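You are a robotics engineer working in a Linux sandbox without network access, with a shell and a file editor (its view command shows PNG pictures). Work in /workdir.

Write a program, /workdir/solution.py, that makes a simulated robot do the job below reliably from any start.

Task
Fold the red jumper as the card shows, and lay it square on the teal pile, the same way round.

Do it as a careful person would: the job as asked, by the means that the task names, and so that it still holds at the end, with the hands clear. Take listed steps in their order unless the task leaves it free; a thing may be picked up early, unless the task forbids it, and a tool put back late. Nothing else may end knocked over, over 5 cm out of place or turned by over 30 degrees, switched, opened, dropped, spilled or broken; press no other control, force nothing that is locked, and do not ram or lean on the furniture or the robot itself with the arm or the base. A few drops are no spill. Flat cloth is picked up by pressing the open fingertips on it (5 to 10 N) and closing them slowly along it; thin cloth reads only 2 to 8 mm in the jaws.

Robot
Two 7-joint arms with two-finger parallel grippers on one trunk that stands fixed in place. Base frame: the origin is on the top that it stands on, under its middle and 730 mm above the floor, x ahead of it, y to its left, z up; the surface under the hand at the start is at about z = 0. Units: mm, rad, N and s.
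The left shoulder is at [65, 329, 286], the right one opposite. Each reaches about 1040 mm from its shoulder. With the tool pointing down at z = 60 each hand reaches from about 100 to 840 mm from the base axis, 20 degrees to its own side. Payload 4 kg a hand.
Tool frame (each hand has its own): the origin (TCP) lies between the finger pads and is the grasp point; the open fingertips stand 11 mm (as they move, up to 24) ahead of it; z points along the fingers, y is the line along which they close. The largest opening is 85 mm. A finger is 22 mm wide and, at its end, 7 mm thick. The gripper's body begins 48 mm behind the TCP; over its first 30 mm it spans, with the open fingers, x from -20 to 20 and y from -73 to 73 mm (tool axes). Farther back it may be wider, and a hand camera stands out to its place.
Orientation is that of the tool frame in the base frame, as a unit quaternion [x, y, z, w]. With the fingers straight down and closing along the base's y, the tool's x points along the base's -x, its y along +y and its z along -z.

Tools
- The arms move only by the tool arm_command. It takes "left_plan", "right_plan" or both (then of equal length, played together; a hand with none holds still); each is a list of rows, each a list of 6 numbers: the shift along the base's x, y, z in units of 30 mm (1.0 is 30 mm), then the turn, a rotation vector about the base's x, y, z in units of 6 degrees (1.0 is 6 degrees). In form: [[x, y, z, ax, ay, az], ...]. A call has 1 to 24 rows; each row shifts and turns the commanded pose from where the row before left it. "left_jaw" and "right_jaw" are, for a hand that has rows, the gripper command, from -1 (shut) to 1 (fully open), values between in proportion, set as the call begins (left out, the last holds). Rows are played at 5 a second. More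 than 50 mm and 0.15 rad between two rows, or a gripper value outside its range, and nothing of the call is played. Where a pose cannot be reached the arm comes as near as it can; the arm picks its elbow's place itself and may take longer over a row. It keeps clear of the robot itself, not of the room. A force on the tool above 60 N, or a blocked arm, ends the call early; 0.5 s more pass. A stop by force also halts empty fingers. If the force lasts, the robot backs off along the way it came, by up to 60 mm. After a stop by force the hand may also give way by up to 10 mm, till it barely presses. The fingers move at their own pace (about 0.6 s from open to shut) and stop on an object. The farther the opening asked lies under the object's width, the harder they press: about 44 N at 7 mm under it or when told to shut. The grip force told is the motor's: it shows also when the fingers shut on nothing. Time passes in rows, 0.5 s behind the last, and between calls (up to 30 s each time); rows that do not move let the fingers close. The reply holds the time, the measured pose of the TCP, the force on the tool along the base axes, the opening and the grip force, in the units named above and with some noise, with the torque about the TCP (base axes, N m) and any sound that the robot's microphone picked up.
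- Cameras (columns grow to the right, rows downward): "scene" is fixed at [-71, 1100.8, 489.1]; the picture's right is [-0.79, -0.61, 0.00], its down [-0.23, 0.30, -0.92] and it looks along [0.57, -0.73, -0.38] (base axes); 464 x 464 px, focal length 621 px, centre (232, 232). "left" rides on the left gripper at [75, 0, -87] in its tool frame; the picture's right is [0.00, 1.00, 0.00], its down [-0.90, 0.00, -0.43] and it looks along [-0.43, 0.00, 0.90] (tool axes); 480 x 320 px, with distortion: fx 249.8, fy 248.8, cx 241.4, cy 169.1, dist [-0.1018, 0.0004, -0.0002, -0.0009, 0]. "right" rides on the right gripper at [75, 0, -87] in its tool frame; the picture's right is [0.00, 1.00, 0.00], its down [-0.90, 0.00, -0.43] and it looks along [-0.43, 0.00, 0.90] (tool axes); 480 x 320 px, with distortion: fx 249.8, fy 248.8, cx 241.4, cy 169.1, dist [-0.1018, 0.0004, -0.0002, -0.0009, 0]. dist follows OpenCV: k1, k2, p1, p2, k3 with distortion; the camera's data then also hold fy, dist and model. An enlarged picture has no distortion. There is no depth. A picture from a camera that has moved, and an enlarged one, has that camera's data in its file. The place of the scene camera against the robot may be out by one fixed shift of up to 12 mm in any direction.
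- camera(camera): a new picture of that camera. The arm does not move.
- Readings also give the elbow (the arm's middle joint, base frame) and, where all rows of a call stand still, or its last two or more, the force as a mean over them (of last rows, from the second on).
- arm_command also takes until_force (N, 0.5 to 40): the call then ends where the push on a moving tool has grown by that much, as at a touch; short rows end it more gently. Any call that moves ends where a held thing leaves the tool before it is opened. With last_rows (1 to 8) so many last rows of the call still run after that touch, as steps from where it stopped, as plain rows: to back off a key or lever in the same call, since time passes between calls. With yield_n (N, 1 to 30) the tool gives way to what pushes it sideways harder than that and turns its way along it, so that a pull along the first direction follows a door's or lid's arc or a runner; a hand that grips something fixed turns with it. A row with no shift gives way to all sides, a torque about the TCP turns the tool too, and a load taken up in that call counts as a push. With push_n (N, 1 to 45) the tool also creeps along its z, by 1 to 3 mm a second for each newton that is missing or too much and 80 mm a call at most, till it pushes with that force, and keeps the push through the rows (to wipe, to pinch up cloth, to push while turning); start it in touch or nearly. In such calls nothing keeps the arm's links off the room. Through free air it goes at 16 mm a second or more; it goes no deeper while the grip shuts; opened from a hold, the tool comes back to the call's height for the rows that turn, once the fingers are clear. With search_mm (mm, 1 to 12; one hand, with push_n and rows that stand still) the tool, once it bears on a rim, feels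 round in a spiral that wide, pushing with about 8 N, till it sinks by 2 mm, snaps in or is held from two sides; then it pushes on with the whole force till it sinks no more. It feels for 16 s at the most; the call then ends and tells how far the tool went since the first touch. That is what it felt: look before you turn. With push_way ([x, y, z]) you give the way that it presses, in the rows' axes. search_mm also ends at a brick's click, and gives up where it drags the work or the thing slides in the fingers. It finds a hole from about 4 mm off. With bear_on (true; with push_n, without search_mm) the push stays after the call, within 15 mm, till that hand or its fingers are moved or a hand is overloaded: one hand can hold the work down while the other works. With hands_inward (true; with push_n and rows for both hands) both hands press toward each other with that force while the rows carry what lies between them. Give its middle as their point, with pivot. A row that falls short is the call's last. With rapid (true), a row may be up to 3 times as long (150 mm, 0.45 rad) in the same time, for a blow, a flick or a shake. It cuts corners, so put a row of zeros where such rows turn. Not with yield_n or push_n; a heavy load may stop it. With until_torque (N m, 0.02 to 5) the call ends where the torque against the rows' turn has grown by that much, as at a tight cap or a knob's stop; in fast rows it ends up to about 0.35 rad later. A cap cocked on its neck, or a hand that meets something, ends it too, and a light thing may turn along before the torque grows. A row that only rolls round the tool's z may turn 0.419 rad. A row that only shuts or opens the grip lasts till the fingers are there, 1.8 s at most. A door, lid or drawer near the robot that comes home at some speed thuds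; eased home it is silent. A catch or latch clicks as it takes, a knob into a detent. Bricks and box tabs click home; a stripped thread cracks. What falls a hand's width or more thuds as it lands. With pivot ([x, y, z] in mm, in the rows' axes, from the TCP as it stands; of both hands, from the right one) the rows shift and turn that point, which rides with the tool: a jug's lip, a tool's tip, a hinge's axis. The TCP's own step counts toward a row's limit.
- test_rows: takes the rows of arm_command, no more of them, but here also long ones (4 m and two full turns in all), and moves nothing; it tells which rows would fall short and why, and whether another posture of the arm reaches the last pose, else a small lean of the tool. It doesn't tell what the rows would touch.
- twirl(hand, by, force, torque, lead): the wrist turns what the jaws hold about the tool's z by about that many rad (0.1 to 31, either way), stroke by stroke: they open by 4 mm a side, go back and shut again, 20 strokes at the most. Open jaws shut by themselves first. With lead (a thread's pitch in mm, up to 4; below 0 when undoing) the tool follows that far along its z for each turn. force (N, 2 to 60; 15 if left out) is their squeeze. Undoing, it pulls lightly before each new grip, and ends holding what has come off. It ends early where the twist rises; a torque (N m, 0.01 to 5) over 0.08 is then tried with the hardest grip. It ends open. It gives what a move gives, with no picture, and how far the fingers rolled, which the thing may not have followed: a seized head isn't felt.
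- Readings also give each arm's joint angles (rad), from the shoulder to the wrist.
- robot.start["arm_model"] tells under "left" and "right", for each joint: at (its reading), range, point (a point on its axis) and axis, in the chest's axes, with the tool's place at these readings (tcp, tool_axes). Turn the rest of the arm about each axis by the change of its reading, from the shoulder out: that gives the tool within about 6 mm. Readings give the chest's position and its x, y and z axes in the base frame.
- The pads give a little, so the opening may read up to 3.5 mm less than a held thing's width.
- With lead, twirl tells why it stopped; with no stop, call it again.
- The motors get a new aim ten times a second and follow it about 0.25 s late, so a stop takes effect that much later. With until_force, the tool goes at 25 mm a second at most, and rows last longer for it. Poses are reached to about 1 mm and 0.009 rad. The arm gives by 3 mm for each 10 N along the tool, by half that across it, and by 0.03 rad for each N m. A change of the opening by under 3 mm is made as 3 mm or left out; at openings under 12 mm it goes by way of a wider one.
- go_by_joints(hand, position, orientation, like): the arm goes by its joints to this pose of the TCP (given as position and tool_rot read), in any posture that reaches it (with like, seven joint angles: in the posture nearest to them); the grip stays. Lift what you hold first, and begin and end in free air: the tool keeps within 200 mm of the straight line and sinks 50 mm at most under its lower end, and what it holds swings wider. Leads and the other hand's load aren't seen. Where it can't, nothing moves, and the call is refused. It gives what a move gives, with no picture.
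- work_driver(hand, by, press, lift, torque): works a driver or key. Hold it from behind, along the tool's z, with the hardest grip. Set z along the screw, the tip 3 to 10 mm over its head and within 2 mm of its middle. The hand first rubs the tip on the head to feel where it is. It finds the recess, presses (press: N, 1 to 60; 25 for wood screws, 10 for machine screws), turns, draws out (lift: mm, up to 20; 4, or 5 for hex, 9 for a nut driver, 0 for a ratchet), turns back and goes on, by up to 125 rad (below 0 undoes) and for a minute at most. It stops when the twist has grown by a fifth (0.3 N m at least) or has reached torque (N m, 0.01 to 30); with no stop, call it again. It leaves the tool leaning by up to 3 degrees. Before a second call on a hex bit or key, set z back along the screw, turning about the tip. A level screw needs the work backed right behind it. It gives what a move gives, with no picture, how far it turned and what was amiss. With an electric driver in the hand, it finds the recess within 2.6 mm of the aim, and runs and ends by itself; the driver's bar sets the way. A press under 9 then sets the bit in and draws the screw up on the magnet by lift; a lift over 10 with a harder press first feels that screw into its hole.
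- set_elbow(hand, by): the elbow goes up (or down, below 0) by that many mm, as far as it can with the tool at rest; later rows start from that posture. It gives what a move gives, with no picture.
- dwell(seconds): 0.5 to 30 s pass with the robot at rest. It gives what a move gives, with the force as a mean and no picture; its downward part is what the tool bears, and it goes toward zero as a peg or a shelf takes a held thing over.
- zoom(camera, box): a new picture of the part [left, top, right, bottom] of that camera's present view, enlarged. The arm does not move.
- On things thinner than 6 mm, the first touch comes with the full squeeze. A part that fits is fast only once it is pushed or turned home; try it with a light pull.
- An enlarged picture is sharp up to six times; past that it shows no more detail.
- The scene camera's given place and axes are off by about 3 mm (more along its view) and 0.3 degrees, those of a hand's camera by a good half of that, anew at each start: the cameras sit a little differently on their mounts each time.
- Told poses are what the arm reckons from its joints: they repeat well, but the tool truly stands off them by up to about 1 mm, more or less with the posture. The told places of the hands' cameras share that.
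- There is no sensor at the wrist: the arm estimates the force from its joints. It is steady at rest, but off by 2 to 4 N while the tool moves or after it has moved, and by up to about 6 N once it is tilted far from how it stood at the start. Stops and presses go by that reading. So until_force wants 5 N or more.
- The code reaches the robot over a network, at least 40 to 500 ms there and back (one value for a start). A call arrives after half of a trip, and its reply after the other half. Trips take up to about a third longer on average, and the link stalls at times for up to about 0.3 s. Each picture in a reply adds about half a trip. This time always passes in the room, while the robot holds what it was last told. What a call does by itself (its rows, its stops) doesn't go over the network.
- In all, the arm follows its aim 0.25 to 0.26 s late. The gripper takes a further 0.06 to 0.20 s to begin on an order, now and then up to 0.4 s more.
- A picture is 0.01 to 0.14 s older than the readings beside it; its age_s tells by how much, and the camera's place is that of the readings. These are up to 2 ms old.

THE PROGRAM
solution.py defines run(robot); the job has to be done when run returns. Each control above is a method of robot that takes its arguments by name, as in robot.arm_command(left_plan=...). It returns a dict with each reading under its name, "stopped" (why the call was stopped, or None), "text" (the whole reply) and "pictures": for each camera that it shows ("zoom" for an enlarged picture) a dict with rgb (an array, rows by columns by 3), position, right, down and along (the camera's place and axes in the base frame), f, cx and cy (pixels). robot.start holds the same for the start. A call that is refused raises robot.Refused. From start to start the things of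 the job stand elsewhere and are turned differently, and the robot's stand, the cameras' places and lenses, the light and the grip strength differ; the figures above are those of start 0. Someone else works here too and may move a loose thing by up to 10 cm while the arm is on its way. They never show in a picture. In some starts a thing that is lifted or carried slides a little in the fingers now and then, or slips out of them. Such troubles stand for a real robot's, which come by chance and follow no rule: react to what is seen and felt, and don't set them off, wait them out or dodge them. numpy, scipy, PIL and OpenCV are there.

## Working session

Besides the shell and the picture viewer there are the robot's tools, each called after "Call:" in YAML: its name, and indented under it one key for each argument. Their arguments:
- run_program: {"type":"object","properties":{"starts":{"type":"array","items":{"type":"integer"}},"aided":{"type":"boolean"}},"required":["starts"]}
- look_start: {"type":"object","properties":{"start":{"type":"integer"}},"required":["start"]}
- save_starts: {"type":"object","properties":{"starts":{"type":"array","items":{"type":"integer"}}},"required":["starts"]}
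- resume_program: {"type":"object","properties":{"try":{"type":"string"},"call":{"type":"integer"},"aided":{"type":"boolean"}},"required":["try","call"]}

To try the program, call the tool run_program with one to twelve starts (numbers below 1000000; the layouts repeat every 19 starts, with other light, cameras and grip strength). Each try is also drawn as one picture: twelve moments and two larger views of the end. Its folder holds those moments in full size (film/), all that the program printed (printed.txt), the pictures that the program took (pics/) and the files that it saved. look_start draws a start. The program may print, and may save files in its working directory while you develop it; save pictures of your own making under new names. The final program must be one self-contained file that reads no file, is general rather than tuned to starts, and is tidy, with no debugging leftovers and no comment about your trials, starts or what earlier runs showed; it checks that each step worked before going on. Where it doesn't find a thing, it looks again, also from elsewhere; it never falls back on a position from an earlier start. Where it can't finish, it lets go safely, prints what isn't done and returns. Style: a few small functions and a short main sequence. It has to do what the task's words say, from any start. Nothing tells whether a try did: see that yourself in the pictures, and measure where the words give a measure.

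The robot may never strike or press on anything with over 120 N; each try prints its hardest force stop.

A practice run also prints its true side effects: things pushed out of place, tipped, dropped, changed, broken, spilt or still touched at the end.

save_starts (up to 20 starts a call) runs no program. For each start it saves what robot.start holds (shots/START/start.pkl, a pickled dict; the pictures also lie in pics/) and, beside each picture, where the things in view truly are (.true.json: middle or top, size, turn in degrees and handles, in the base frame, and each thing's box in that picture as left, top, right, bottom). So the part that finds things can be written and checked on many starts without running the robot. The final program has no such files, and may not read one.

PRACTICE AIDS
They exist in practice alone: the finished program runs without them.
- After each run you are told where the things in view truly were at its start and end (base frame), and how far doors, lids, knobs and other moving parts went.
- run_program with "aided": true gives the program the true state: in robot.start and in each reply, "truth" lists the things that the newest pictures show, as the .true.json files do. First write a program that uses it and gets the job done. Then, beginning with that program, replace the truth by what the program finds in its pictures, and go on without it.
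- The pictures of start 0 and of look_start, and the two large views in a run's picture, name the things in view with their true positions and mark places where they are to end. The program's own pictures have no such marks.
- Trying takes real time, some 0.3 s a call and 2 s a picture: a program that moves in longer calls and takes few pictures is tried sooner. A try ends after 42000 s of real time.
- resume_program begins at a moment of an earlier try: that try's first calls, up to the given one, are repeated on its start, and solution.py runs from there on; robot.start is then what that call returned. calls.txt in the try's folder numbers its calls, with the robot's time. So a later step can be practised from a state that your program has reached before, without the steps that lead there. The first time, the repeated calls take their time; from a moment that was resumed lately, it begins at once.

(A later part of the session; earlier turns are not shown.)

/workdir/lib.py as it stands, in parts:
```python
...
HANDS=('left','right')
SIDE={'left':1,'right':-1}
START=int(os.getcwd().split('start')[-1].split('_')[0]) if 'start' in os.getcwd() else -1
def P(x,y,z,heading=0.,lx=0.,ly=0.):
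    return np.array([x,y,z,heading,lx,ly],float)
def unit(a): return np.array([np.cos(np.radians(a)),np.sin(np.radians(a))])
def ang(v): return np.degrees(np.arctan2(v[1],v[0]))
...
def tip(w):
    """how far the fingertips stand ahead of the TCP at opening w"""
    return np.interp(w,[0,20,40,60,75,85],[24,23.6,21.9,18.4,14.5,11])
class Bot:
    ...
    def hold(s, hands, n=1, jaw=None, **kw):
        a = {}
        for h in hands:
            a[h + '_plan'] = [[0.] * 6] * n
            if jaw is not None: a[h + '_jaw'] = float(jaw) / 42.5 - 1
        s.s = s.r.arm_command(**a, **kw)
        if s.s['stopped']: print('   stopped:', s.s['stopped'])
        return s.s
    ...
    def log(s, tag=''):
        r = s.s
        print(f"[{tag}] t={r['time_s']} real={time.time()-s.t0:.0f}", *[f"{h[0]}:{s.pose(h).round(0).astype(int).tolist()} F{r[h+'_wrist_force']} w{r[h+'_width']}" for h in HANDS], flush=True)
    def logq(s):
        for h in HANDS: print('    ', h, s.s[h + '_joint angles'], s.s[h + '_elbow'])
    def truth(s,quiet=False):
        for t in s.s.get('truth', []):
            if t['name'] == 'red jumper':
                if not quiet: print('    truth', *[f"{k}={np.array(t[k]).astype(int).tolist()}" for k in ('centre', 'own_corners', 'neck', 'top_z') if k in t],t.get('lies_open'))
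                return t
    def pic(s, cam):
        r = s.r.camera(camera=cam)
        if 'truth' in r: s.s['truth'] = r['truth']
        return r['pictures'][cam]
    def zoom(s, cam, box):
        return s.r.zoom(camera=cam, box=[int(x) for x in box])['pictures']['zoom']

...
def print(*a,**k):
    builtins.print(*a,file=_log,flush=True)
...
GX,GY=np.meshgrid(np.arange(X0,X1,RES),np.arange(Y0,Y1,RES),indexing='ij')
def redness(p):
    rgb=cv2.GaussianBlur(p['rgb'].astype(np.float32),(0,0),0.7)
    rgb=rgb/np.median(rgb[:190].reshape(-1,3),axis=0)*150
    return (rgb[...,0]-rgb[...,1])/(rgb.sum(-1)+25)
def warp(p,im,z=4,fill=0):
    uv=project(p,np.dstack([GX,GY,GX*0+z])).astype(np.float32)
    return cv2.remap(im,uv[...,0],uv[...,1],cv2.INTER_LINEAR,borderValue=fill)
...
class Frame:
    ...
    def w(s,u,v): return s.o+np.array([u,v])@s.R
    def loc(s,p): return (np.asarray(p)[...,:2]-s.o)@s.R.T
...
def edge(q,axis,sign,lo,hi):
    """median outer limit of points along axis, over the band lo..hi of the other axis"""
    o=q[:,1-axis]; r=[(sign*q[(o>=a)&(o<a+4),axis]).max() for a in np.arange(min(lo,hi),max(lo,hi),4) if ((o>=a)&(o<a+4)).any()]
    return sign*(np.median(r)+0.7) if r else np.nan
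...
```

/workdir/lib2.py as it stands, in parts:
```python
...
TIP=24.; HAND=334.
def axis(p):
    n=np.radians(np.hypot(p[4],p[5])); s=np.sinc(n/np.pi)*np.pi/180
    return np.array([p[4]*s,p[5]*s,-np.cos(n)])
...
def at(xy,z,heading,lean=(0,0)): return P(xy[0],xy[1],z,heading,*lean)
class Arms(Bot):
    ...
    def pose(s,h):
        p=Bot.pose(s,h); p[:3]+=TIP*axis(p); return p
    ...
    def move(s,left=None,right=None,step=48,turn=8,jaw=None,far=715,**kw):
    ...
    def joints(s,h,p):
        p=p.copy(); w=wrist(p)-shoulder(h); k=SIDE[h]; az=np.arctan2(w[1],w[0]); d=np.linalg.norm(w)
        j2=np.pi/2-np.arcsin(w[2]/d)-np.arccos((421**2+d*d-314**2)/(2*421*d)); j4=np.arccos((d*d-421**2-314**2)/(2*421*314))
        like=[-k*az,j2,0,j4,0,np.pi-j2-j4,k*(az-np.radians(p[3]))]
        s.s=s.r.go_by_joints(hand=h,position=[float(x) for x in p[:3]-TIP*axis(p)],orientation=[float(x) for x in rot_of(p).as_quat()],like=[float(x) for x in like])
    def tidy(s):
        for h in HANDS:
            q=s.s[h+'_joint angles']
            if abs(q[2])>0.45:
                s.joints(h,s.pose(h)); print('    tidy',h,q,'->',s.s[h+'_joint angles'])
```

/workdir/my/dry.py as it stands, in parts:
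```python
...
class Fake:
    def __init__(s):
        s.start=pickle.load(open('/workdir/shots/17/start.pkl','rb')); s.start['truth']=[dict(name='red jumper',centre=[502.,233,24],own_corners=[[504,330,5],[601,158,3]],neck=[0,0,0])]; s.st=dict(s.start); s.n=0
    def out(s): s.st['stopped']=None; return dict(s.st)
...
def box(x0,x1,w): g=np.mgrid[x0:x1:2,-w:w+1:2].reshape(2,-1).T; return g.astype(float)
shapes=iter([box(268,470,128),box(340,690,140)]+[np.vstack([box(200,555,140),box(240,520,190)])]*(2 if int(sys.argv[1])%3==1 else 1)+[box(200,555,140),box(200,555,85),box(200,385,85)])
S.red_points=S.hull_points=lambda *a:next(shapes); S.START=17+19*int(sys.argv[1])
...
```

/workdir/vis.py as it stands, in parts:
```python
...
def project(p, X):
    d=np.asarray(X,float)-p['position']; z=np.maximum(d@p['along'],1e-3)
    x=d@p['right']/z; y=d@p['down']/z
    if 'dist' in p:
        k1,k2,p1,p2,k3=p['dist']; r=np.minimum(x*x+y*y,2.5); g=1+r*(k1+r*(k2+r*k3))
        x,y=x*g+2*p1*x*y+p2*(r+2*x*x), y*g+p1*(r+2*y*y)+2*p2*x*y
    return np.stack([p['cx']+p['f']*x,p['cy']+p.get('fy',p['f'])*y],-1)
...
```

View /workdir/my/m.png

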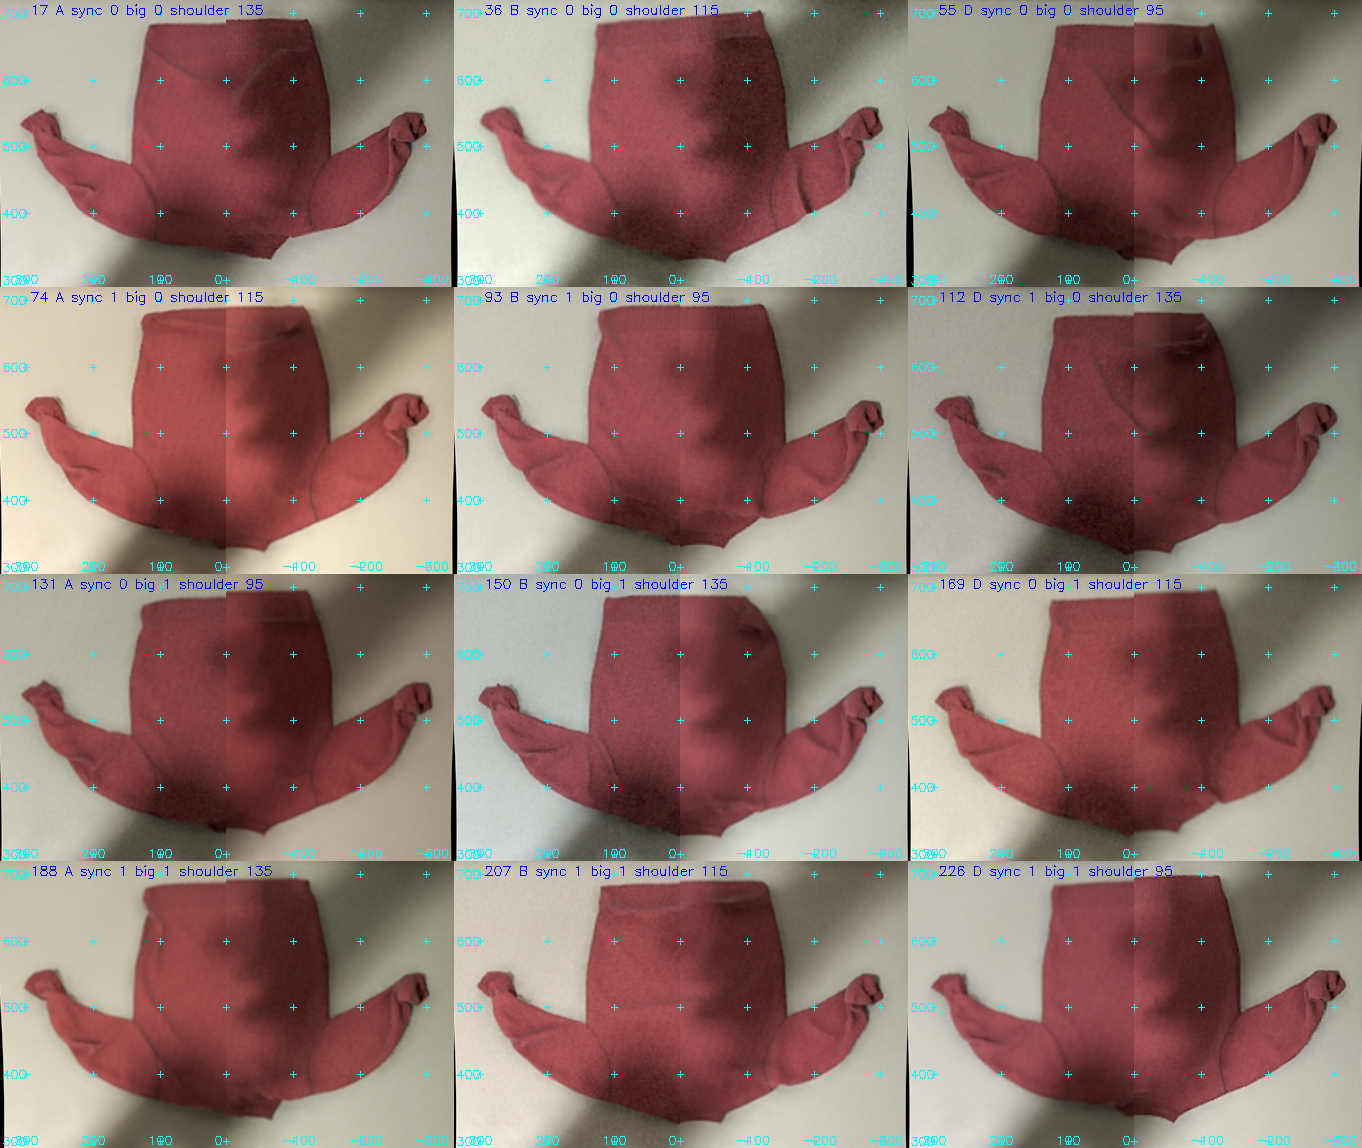

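```bash
cd /workdir && cp solution.py old/exp10.py && cat >> lib2.py <<'E'
def halves(pics,yc=0,z=6):
    """red silhouette, each half of the table from the camera above it"""
    m=np.where(GY>yc,warp(pics[0],redness(pics[0]),z),warp(pics[1],redness(pics[1]),z))>0.17
    m=cv2.morphologyEx(m.astype(np.uint8),cv2.MORPH_CLOSE,np.ones((3,3),np.uint8))
    n,lab,st,_=cv2.connectedComponentsWithStats(m); m=lab==1+np.argmax(st[1:,4])
    return np.c_[GX[m],GY[m]]
def grip(xy,inward,heading,W,tilt=0,side=(0,0),z=0.):
    lean=tilt*unit(inward)+np.array(side)
    p=at(xy,z+(W/2+7)*np.sin(np.radians(abs(tilt)))+11*np.sin(np.radians(np.hypot(*side))),heading,lean)
    p[:3]+=(TIP-tip(W))*axis(p); return p
def arc(src,dst,z1,rise,h0,h1,lean0,lean1,n=6):
    out=[]
    for f in np.linspace(0,1,n+1)[1:]:
        c=(1-np.cos(np.pi*f))/2
        out.append(at(src+(dst-src)*c,z1*c+rise*np.sin(np.pi*f),h0+(h1-h0)*f,np.array(lean0)*(1-c)+np.array(lean1)*c))
    return out
def body_frame(pts,F):
    for _ in range(2):
        q=F.loc(pts); a,c=edge(q,0,1,-95,-35),edge(q,0,1,35,95); u=(a+c)/2
        low=(edge(q,1,1,u-30,u-8)+edge(q,1,-1,u-30,u-8))/2; high=(edge(q,1,1,u-120,u-90)+edge(q,1,-1,u-120,u-90))/2
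        turn=0.5*np.degrees(np.arctan2(a-c,130))+0.5*np.degrees(np.arctan2(low-high,86))
        hem=F.w(u,low); F=Frame(hem-355*unit(F.a+turn),F.a+turn)
    return F
def look(b,tag,yc=0,x=390):
    W={}
    for h in HANDS:
        p=b.pose(h); k=SIDE[h]; up=p.copy(); up[2]=max(p[2],100)
        W[h]=[up,P(np.clip(p[0],300,420),yc+k*max(k*(p[1]-yc),130),max(p[2],170),90*k),P(x,yc+130*k,380,90*k,0,6*k)]
    b.move(**W,jaw=40); b.log(tag); b.tidy()
    pics=[b.pic('left'), b.pic('right')]; b.truth(); return pics
def down(b,G,W):
    b.move(**{h:[P(G[h][0],G[h][1],min(b.pose(h)[2],150),*G[h][3:]),G[h]+P(0,0,50)] for h in G},jaw=W)
    b.move(**G,step=25,far=732); b.log('down')
def pinch(b,G,W=40,shift=None):
    down(b,G,W)
    if shift is None: b.hold(list(G),1,jaw=0)
    else: b.move(**{h:[G[h]+P(*shift,0),G[h]+P(*shift,1)] for h in G},jaw=0,step=12,far=732)
    b.log('shut'); b.truth()
def release(b,hands,W=30):
    b.hold(hands,1,jaw=W); b.log('open')
def widths(q,us): return ' '.join(f'{u}:{edge(q,1,1,u-8,u+8):.0f}/{edge(q,1,-1,u-8,u+8):.0f}' for u in us)+f' ends {q[:,0].min():.0f} {q[:,0].max():.0f}'
E
cat > solution.py <<'E'
import sys; sys.path.insert(0,'/workdir')
from lib2 import *
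def run(robot):
    b=Arms(robot); t=b.truth(); V=((START-17)//19)%12
    tw=[0,1,-1][V%3]; gv=V//3; along=(V+V//3)%3==0; endlean=[35,5][V%2]; print('variant tw',tw,'grasp',gv,'along',int(along),'lean',endlean)
    oc=np.array(t['own_corners']); c=np.array(t['centre'])
    b.joints('right',P(380,-100,200,0)); b.joints('left',P(400,300,200,0))
    G={}; H={}
    for h,q in zip(HANDS,oc[:2]):
        d=(q-c)[:2]; d/=np.linalg.norm(d); k=SIDE[h]; h0=ang(d); H[h]=90*k
        if tw==1: H[h]=-90*k
        if tw==-1: h0-=180*k
        G[h]=grip(q[:2]-12*d,0,h0,30,z=1)
    pinch(b,G,30)
    def both(*way,hd=H,**kw):
        b.move(left=[P(x,s,z,hd['left']) for x,s,z in way],right=[P(x,-s,z,hd['right']) for x,s,z in way],**kw)
    mid={h:(G[h][3]+H[h])/2 for h in HANDS}
    b.move(left=[G['left']+P(-20,0,100),P(400,330,200,mid['left']),P(330,335,330,H['left'])],right=[G['right']+P(-30,-30,100),P(400,-100,200,mid['right']),P(330,-335,330,H['right'])]); b.log('up'); b.logq()
    both((225,335,320),(225,335,276),(255,335,176),(365,320,66),(455,285,16)); b.log('laid'); b.logq()
    release(b,HANDS,40)
    pts=halves(look(b,'look1',x=340)); mid=np.median(pts[:,1]); pts=pts[abs(pts[:,1]-mid)<180]
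    hem={h:pts[np.argmax(pts@[-1,0.6*SIDE[h]])] for h in HANDS}; print('hem',hem)
    G={h:grip(hem[h]+[10,-16*SIDE[h]],0,90*SIDE[h],36,z=1,side=(0,6*SIDE[h])) for h in HANDS}
    pinch(b,G,36)
    s=np.linalg.norm(G['left'][:2]-G['right'][:2])/2; x0=(G['left'][0]+G['right'][0])/2
    both((x0+60,s,96),(x0+200,s,170),(x0+320,s,116),(min(x0+410,660),s,10),hd={'left':90,'right':-90}); b.log('flipped')
    release(b,HANDS,36)
    pts=halves(look(b,'look2')); F=body_frame(pts,Frame((250,0),0)); q=F.loc(pts); print('frame',F.o,F.a,widths(q,(200,260,340)))
    G={}
    for h in HANDS:
        k=SIDE[h]; root=np.array([96,148*k]); z=q[k*q[:,1]>200]; d=np.linalg.norm(z-root,axis=1); end=z[d>d.max()-22].mean(0); a=ang(end-root)
        print('cuff',h,end,a,d.max()); G[h]=grip(F.w(*(root+unit(a)*(d.max()-15))),0,F.a+a,34,z=1)
    pinch(b,G,34)
    for h in HANDS:
        k=SIDE[h]; dst=F.w(262,22*k) if along else F.w(207,-12*k)
        b.move(**{h:arc(G[h][:2],dst,14,140,G[h][3],G[h][3]+k*(80 if along else 66),(0,0),15*unit(F.a+90*k))},step=45)
        release(b,[h],30); p=b.pose(h); b.move(**{h:[p+P(0,0,80),P(p[0],k*200,150,90*k)]})
    pts=halves(look(b,'look3')); F=body_frame(pts,F); q=F.loc(pts); print('frame',F.o,F.a,widths(q,(60,100,160,220,280,340)))
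    for k in (1,-1):
        near,far=('left','right') if k>0 else ('right','left')
        inward=F.a-90*k; W=36; a=26; G={}; way={}
        for h,u in ((near,62),(far,338)):
            e=edge(q,1,k,u-8,u+8); assert 110<k*e<200
            line=90 if k>0 else np.clip(178-edge(q,1,1,u-20,u+10),78,102)
            side=(-4 if h==near else 0)*unit(F.a)
            G[h]=grip(F.w(u,e-k*(a-W/2)),inward,F.a,W,6,side); r=max(k*e-a-line,5)
            way[h]=arc(F.w(u,e-k*a),F.w(u,k*(line-r)),18 if h==near else 12,r+6,F.a,F.a,G[h][4:],-20*unit(inward)+side)
        b.move(**{near:P(G[near][0],G[near][1],170,*G[near][3:]),far:P(480,-k*130,170,F.a)})
        b.move(**{far:P(G[far][0],G[far][1],100,*G[far][3:])})
        pinch(b,G,W,shift=unit(inward)*W/2)
        b.move(**way,step=30); b.log('folded')
        release(b,HANDS,30)
        b.move(**{h:b.pose(h)+P(0,0,90) for h in HANDS})
        b.move(**{far:P(500,-k*160,170,0),near:P(290,k*140,170,0)})
        q=F.loc(halves(look(b,'side'),z=8)); print('edges',widths(q,(40,62,100,160,220,280,340)))
    mid=(edge(q,1,1,325,345)+edge(q,1,-1,325,345))/2; mid0=(edge(q,1,1,50,90)+edge(q,1,-1,50,90))/2; top=q[abs(q[:,1])<60,0].min()
    a,W=26,36; G={}; way={}
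    for h in HANDS:
        k=SIDE[h]; v=mid+60*k; end=edge(q,0,1,v-10,v+10); side=-10*k*unit(F.a+90)
        G[h]=grip(F.w(end-a+W/2,v),F.a+180,F.a+90*k,W,6,side); u1=top+28+a
        way[h]=arc(F.w(end-a,v),F.w(u1,mid0+60*k),26,(end-a-u1)*0.43,G[h][3],G[h][3],G[h][4:],15*unit(F.a)+side,8)
    b.move(**{h:P(420,130*SIDE[h],160,90*SIDE[h]) for h in HANDS})
    pinch(b,G,W,shift=unit(F.a+180)*W/2)
    b.move(**way,step=35); b.log('hem')
    release(b,HANDS,34)
    q=F.loc(halves(look(b,'hemmed',x=340),z=14)); print('package',widths(q,(40,80,120,160)))
    mid=(edge(q,1,1,110,160)+edge(q,1,-1,110,160))/2; end=edge(q,0,1,mid-30,mid+30); length=end-q[:,0].min()
    a,steps=[(32,[(44,11)]),(45,[(58,8)]),(35,[(46,12),(30,20),(20,28),(0,32)]),(40,[(52,12),(34,24),(22,38),(0,46)])][gv]
    inw=F.a+180; src=F.w(end-a,mid); hd=F.a+90
    def scoop(W,tilt): return grip(src-unit(inw)*W/2*np.cos(np.radians(tilt)),inw,hd,W,tilt,z=-1)
    b.move(right=P(400,-250,130,-90,0,40),left=P(420,100,160,90))
    if len(steps)==1: pinch(b,{'left':scoop(*steps[0])},steps[0][0],shift=unit(inw)*(steps[0][0]/2-5))
    else:
        down(b,{'left':scoop(*steps[0])},steps[0][0])
        for W,tilt in steps[1:]: b.move(left=scoop(max(W,10),tilt),jaw=W,turn=6,far=732); b.log('scoop')
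        b.hold(['left'],1,jaw=0); b.log('shut'); b.truth()
    b.pic('right')
    T=Frame((329,684),-25); h2=T.a+90; l0=b.pose('left')[4:]
    b.move(left=[at(src+[-15,0],70,hd,l0*0.7),at(src+[-70,0],140,hd,l0*0.3),at(src+[-100,0],190,hd),at(src+[-90,20],240,hd)],step=35); b.log('lifted'); b.pic('right'); b.truth()
    L=length-a
    b.move(left=[at([380,400],240,hd),at(T.w(110,0),L+75,h2),at(T.w(100,0),L+52,h2),at(T.w(70,0),L+25,h2),at(T.w(10,0),150,h2,0.5*endlean*unit(T.a)),at(T.w(-35,0),100,h2,endlean*unit(T.a)),at(T.w(-93+a-8,0),72,h2,endlean*unit(T.a))],step=35); b.log('placed'); b.pic('scene'); b.truth()
    release(b,['left'],40)
    p=b.pose('left'); b.move(left=[p+P(*(-25*unit(T.a)),25),p+P(*(-40*unit(T.a)),110),P(300,660,300,90,0,11)],step=35); b.log('end'); b.pic('left'); pic=b.pic('scene'); b.truth()
    u,v=project(pic,[329,684,60]); b.zoom('scene',np.clip([u-130,v-100,u+130,v+100],0,464))
E
python3 - <<'E'
import re
s=open('/workdir/my/dry.py').read()
s=s[:s.index('shapes=iter')]+'''sl=lambda k:np.vstack([box(340+t*115-20,340+t*115+20,20)+[0,k*(148+150*t)] for t in np.linspace(0,1,9)])
shapes=iter([box(175,380,128),np.vstack([box(250,605,140),sl(1),sl(-1)]),box(250,605,145),box(250,605,145),box(250,605,87),box(250,437,87)])
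S.halves=lambda *a,**k:next(shapes); S.START=17+19*int(sys.argv[1])
Fake.zoom=lambda s,camera,box:{'pictures':{'zoom':0}}
f=Fake(); S.run(f); print('rows',f.n)
'''
open('/workdir/my/dry.py','w').write(s)
E
for v in 0 1 2 4 8 9; do python3 my/dry.py $v 2>&1| grep -A1 "vari\|WRI\|KIN\|rows\|Error" | grep -v "^\[down\|^--"| cut -c1-150| head -14; done
```

```text
variant tw 0 grasp 0 along 1 lean 35
KIN left [508.  35. 106.] 593 -2.82
KIN left [510.  26.  72.] 596 -2.95
KIN left [512.  16.  37.] 602 -3.08
KIN left [512.  16.  37.] 602 -3.08
[open] t=0.0 real=0 l:[512, 22, 14, 135, 0, 15] F[0.0, 0.0, 0.0] w85.2 r:[460, -309, -1, -55, 0, 0] F[0.0, 0.0, 0.0] w85.2
KIN left [512.  16.  77.] 606 -3.08
KIN left [512.  16. 117.] 614 -3.08
KIN left [512.  46. 127.] 590 -2.89
KIN right [508. -35. 106.] 593 -2.82
KIN right [510. -26.  72.] 596 -2.95
KIN right [512. -16.  37.] 602 -3.08
KIN right [512. -16.  37.] 602 -3.08
[open] t=0.0 real=0 l:[512, 200, 150, 90, 0, 0] F[0.0, 0.0, 0.0] w85.2 r:[512, -22, 14, -135, 0, -15] F[0.0, 0.0, 0.0] w85.2
variant tw 1 grasp 0 along 0 lean 5
KIN left [457.  -7.  72.] 580 -2.83
KIN left [457. -18.  37.] 586 -2.94
KIN left [457. -18.  37.] 586 -2.94
[open] t=0.0 real=0 l:[457, -12, 14, 121, 0, 15] F[0.0, 0.0, 0.0] w85.2 r:[460, -309, -1, -55, 0, 0] F[0.0, 0.0, 0.0] w85.2
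KIN left [457. -18.  77.] 591 -2.94
KIN left [457. -18. 117.] 598 -2.94
WRISTS [[457. 200. 484.]
 [457.  71. 407.]]
KIN right [457.   7.  72.] 580 -2.83
KIN right [457.  18.  37.] 586 -2.94
KIN right [457.  18.  37.] 586 -2.94
[open] t=0.0 real=0 l:[457, 200, 150, 90, 0, 0] F[0.0, 0.0, 0.0] w85.2 r:[457, 12, 14, -121, 0, -15] F[0.0, 0.0, 0.0] w85.2
KIN right [457.  18.  77.] 591 -2.94
variant tw -1 grasp 0 along 0 lean 35
KIN left [457.  -7.  72.] 580 -2.83
KIN left [457. -18.  37.] 586 -2.94
KIN left [457. -18.  37.] 586 -2.94
[open] t=0.0 real=0 l:[457, -12, 14, 121, 0, 15] F[0.0, 0.0, 0.0] w85.2 r:[460, -309, -1, -55, 0, 0] F[0.0, 0.0, 0.0] w85.2
KIN left [457. -18.  77.] 591 -2.94
KIN left [457. -18. 117.] 598 -2.94
WRISTS [[457. 200. 484.]
 [457.  71. 407.]]
KIN right [457.   7.  72.] 580 -2.83
KIN right [457.  18.  37.] 586 -2.94
KIN right [457.  18.  37.] 586 -2.94
[open] t=0.0 real=0 l:[457, 200, 150, 90, 0, 0] F[0.0, 0.0, 0.0] w85.2 r:[457, 12, 14, -121, 0, -15] F[0.0, 0.0, 0.0] w85.2
KIN right [457.  18.  77.] 591 -2.94
variant tw 1 grasp 1 along 0 lean 35
KIN left [457.  -7.  72.] 580 -2.83
KIN left [457. -18.  37.] 586 -2.94
KIN left [457. -18.  37.] 586 -2.94
[open] t=0.0 real=0 l:[457, -12, 14, 121, 0, 15] F[0.0, 0.0, 0.0] w85.2 r:[460, -309, -1, -55, 0, 0] F[0.0, 0.0, 0.0] w85.2
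KIN left [457. -18.  77.] 591 -2.94
KIN left [457. -18. 117.] 598 -2.94
WRISTS [[457. 200. 484.]
 [457.  71. 407.]]
KIN right [457.   7.  72.] 580 -2.83
KIN right [457.  18.  37.] 586 -2.94
KIN right [457.  18.  37.] 586 -2.94
[open] t=0.0 real=0 l:[457, 200, 150, 90, 0, 0] F[0.0, 0.0, 0.0] w85.2 r:[457, 12, 14, -121, 0, -15] F[0.0, 0.0, 0.0] w85.2
KIN right [457.  18.  77.] 591 -2.94
variant tw -1 grasp 2 along 0 lean 35
KIN left [457.  -7.  72.] 580 -2.83
KIN left [457. -18.  37.] 586 -2.94
KIN left [457. -18.  37.] 586 -2.94
[open] t=0.0 real=0 l:[457, -12, 14, 121, 0, 15] F[0.0, 0.0, 0.0] w85.2 r:[460, -309, -1, -55, 0, 0] F[0.0, 0.0, 0.0] w85.2
KIN left [457. -18.  77.] 591 -2.94
KIN left [457. -18. 117.] 598 -2.94
WRISTS [[457. 200. 484.]
 [457.  71. 407.]]
KIN right [457.   7.  72.] 580 -2.83
KIN right [457.  18.  37.] 586 -2.94
KIN right [457.  18.  37.] 586 -2.94
[open] t=0.0 real=0 l:[457, 200, 150, 90, 0, 0] F[0.0, 0.0, 0.0] w85.2 r:[457, 12, 14, -121, 0, -15] F[0.0, 0.0, 0.0] w85.2
KIN right [457.  18.  77.] 591 -2.94
variant tw 0 grasp 3 along 1 lean 5
KIN left [508.  35. 106.] 593 -2.82
KIN left [510.  26.  72.] 596 -2.95
KIN left [512.  16.  37.] 602 -3.08
KIN left [512.  16.  37.] 602 -3.08
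[open] t=0.0 real=0 l:[512, 22, 14, 135, 0, 15] F[0.0, 0.0, 0.0] w85.2 r:[460, -309, -1, -55, 0, 0] F[0.0, 0.0, 0.0] w85.2
KIN left [512.  16.  77.] 606 -3.08
KIN left [512.  16. 117.] 614 -3.08
KIN left [512.  46. 127.] 590 -2.89
KIN right [508. -35. 106.] 593 -2.82
KIN right [510. -26.  72.] 596 -2.95
KIN right [512. -16.  37.] 602 -3.08
KIN right [512. -16.  37.] 602 -3.08
[open] t=0.0 real=0 l:[512, 200, 150, 90, 0, 0] F[0.0, 0.0, 0.0] w85.2 r:[512, -22, 14, -135, 0, -15] F[0.0, 0.0, 0.0] w85.2
```

```bash
cd /workdir && cat solution.py
```

```text
import sys; sys.path.insert(0,'/workdir')
from lib2 import *
def run(robot):
    b=Arms(robot); t=b.truth(); V=((START-17)//19)%12
    tw=[0,1,-1][V%3]; gv=V//3; along=(V+V//3)%3==0; endlean=[35,5][V%2]; print('variant tw',tw,'grasp',gv,'along',int(along),'lean',endlean)
    oc=np.array(t['own_corners']); c=np.array(t['centre'])
    b.joints('right',P(380,-100,200,0)); b.joints('left',P(400,300,200,0))
    G={}; H={}
    for h,q in zip(HANDS,oc[:2]):
        d=(q-c)[:2]; d/=np.linalg.norm(d); k=SIDE[h]; h0=ang(d); H[h]=90*k
        if tw==1: H[h]=-90*k
        if tw==-1: h0-=180*k
        G[h]=grip(q[:2]-12*d,0,h0,30,z=1)
    pinch(b,G,30)
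    def both(*way,hd=H,**kw):
        b.move(left=[P(x,s,z,hd['left']) for x,s,z in way],right=[P(x,-s,z,hd['right']) for x,s,z in way],**kw)
    mid={h:(G[h][3]+H[h])/2 for h in HANDS}
    b.move(left=[G['left']+P(-20,0,100),P(400,330,200,mid['left']),P(330,335,330,H['left'])],right=[G['right']+P(-30,-30,100),P(400,-100,200,mid['right']),P(330,-335,330,H['right'])]); b.log('up'); b.logq()
    both((225,335,320),(225,335,276),(255,335,176),(365,320,66),(455,285,16)); b.log('laid'); b.logq()
    release(b,HANDS,40)
    pts=halves(look(b,'look1',x=340)); mid=np.median(pts[:,1]); pts=pts[abs(pts[:,1]-mid)<180]
    hem={h:pts[np.argmax(pts@[-1,0.6*SIDE[h]])] for h in HANDS}; print('hem',hem)
    G={h:grip(hem[h]+[10,-16*SIDE[h]],0,90*SIDE[h],36,z=1,side=(0,6*SIDE[h])) for h in HANDS}
    pinch(b,G,36)
    s=np.linalg.norm(G['left'][:2]-G['right'][:2])/2; x0=(G['left'][0]+G['right'][0])/2
    both((x0+60,s,96),(x0+200,s,170),(x0+320,s,116),(min(x0+410,660),s,10),hd={'left':90,'right':-90}); b.log('flipped')
    release(b,HANDS,36)
    pts=halves(look(b,'look2')); F=body_frame(pts,Frame((250,0),0)); q=F.loc(pts); print('frame',F.o,F.a,widths(q,(200,260,340)))
    G={}
    for h in HANDS:
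        k=SIDE[h]; root=np.array([96,148*k]); z=q[k*q[:,1]>200]; d=np.linalg.norm(z-root,axis=1); end=z[d>d.max()-22].mean(0); a=ang(end-root)
        print('cuff',h,end,a,d.max()); G[h]=grip(F.w(*(root+unit(a)*(d.max()-15))),0,F.a+a,34,z=1)
    pinch(b,G,34)
    for h in HANDS:
        k=SIDE[h]; dst=F.w(262,22*k) if along else F.w(207,-12*k)
        b.move(**{h:arc(G[h][:2],dst,14,140,G[h][3],G[h][3]+k*(80 if along else 66),(0,0),15*unit(F.a+90*k))},step=45)
        release(b,[h],30); p=b.pose(h); b.move(**{h:[p+P(0,0,80),P(p[0],k*200,150,90*k)]})
    pts=halves(look(b,'look3')); F=body_frame(pts,F); q=F.loc(pts); print('frame',F.o,F.a,widths(q,(60,100,160,220,280,340)))
    for k in (1,-1):
        near,far=('left','right') if k>0 else ('right','left')
        inward=F.a-90*k; W=36; a=26; G={}; way={}
        for h,u in ((near,62),(far,338)):
            e=edge(q,1,k,u-8,u+8); assert 110<k*e<200
            line=90 if k>0 else np.clip(178-edge(q,1,1,u-20,u+10),78,102)
            side=(-4 if h==near else 0)*unit(F.a)
            G[h]=grip(F.w(u,e-k*(a-W/2)),inward,F.a,W,6,side); r=max(k*e-a-line,5)
            way[h]=arc(F.w(u,e-k*a),F.w(u,k*(line-r)),18 if h==near else 12,r+6,F.a,F.a,G[h][4:],-20*unit(inward)+side)
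        b.move(**{near:P(G[near][0],G[near][1],170,*G[near][3:]),far:P(480,-k*130,170,F.a)})
        b.move(**{far:P(G[far][0],G[far][1],100,*G[far][3:])})
        pinch(b,G,W,shift=unit(inward)*W/2)
        b.move(**way,step=30); b.log('folded')
        release(b,HANDS,30)
        b.move(**{h:b.pose(h)+P(0,0,90) for h in HANDS})
        b.move(**{far:P(500,-k*160,170,0),near:P(290,k*140,170,0)})
        q=F.loc(halves(look(b,'side'),z=8)); print('edges',widths(q,(40,62,100,160,220,280,340)))
    mid=(edge(q,1,1,325,345)+edge(q,1,-1,325,345))/2; mid0=(edge(q,1,1,50,90)+edge(q,1,-1,50,90))/2; top=q[abs(q[:,1])<60,0].min()
    a,W=26,36; G={}; way={}
    for h in HANDS:
        k=SIDE[h]; v=mid+60*k; end=edge(q,0,1,v-10,v+10); side=-10*k*unit(F.a+90)
        G[h]=grip(F.w(end-a+W/2,v),F.a+180,F.a+90*k,W,6,side); u1=top+28+a
        way[h]=arc(F.w(end-a,v),F.w(u1,mid0+60*k),26,(end-a-u1)*0.43,G[h][3],G[h][3],G[h][4:],15*unit(F.a)+side,8)
    b.move(**{h:P(420,130*SIDE[h],160,90*SIDE[h]) for h in HANDS})
    pinch(b,G,W,shift=unit(F.a+180)*W/2)
    b.move(**way,step=35); b.log('hem')
    release(b,HANDS,34)
    q=F.loc(halves(look(b,'hemmed',x=340),z=14)); print('package',widths(q,(40,80,120,160)))
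    mid=(edge(q,1,1,110,160)+edge(q,1,-1,110,160))/2; end=edge(q,0,1,mid-30,mid+30); length=end-q[:,0].min()
    a,steps=[(32,[(44,11)]),(45,[(58,8)]),(35,[(46,12),(30,20),(20,28),(0,32)]),(40,[(52,12),(34,24),(22,38),(0,46)])][gv]
    inw=F.a+180; src=F.w(end-a,mid); hd=F.a+90
    def scoop(W,tilt): return grip(src-unit(inw)*W/2*np.cos(np.radians(tilt)),inw,hd,W,tilt,z=-1)
    b.move(right=P(400,-250,130,-90,0,40),left=P(420,100,160,90))
    if len(steps)==1: pinch(b,{'left':scoop(*steps[0])},steps[0][0],shift=unit(inw)*(steps[0][0]/2-5))
    else:
        down(b,{'left':scoop(*steps[0])},steps[0][0])
        for W,tilt in steps[1:]: b.move(left=scoop(max(W,10),tilt),jaw=W,turn=6,far=732); b.log('scoop')
        b.hold(['left'],1,jaw=0); b.log('shut'); b.truth()
    b.pic('right')
    T=Frame((329,684),-25); h2=T.a+90; l0=b.pose('left')[4:]
    b.move(left=[at(src+[-15,0],70,hd,l0*0.7),at(src+[-70,0],140,hd,l0*0.3),at(src+[-100,0],190,hd),at(src+[-90,20],240,hd)],step=35); b.log('lifted'); b.pic('right'); b.truth()
    L=length-a
    b.move(left=[at([380,400],240,hd),at(T.w(110,0),L+75,h2),at(T.w(100,0),L+52,h2),at(T.w(70,0),L+25,h2),at(T.w(10,0),150,h2,0.5*endlean*unit(T.a)),at(T.w(-35,0),100,h2,endlean*unit(T.a)),at(T.w(-93+a-8,0),72,h2,endlean*unit(T.a))],step=35); b.log('placed'); b.pic('scene'); b.truth()
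    release(b,['left'],40)
    p=b.pose('left'); b.move(left=[p+P(*(-25*unit(T.a)),25),p+P(*(-40*unit(T.a)),110),P(300,660,300,90,0,11)],step=35); b.log('end'); b.pic('left'); pic=b.pic('scene'); b.truth()
    u,v=project(pic,[329,684,60]); b.zoom('scene',np.clip([u-130,v-100,u+130,v+100],0,464))
```

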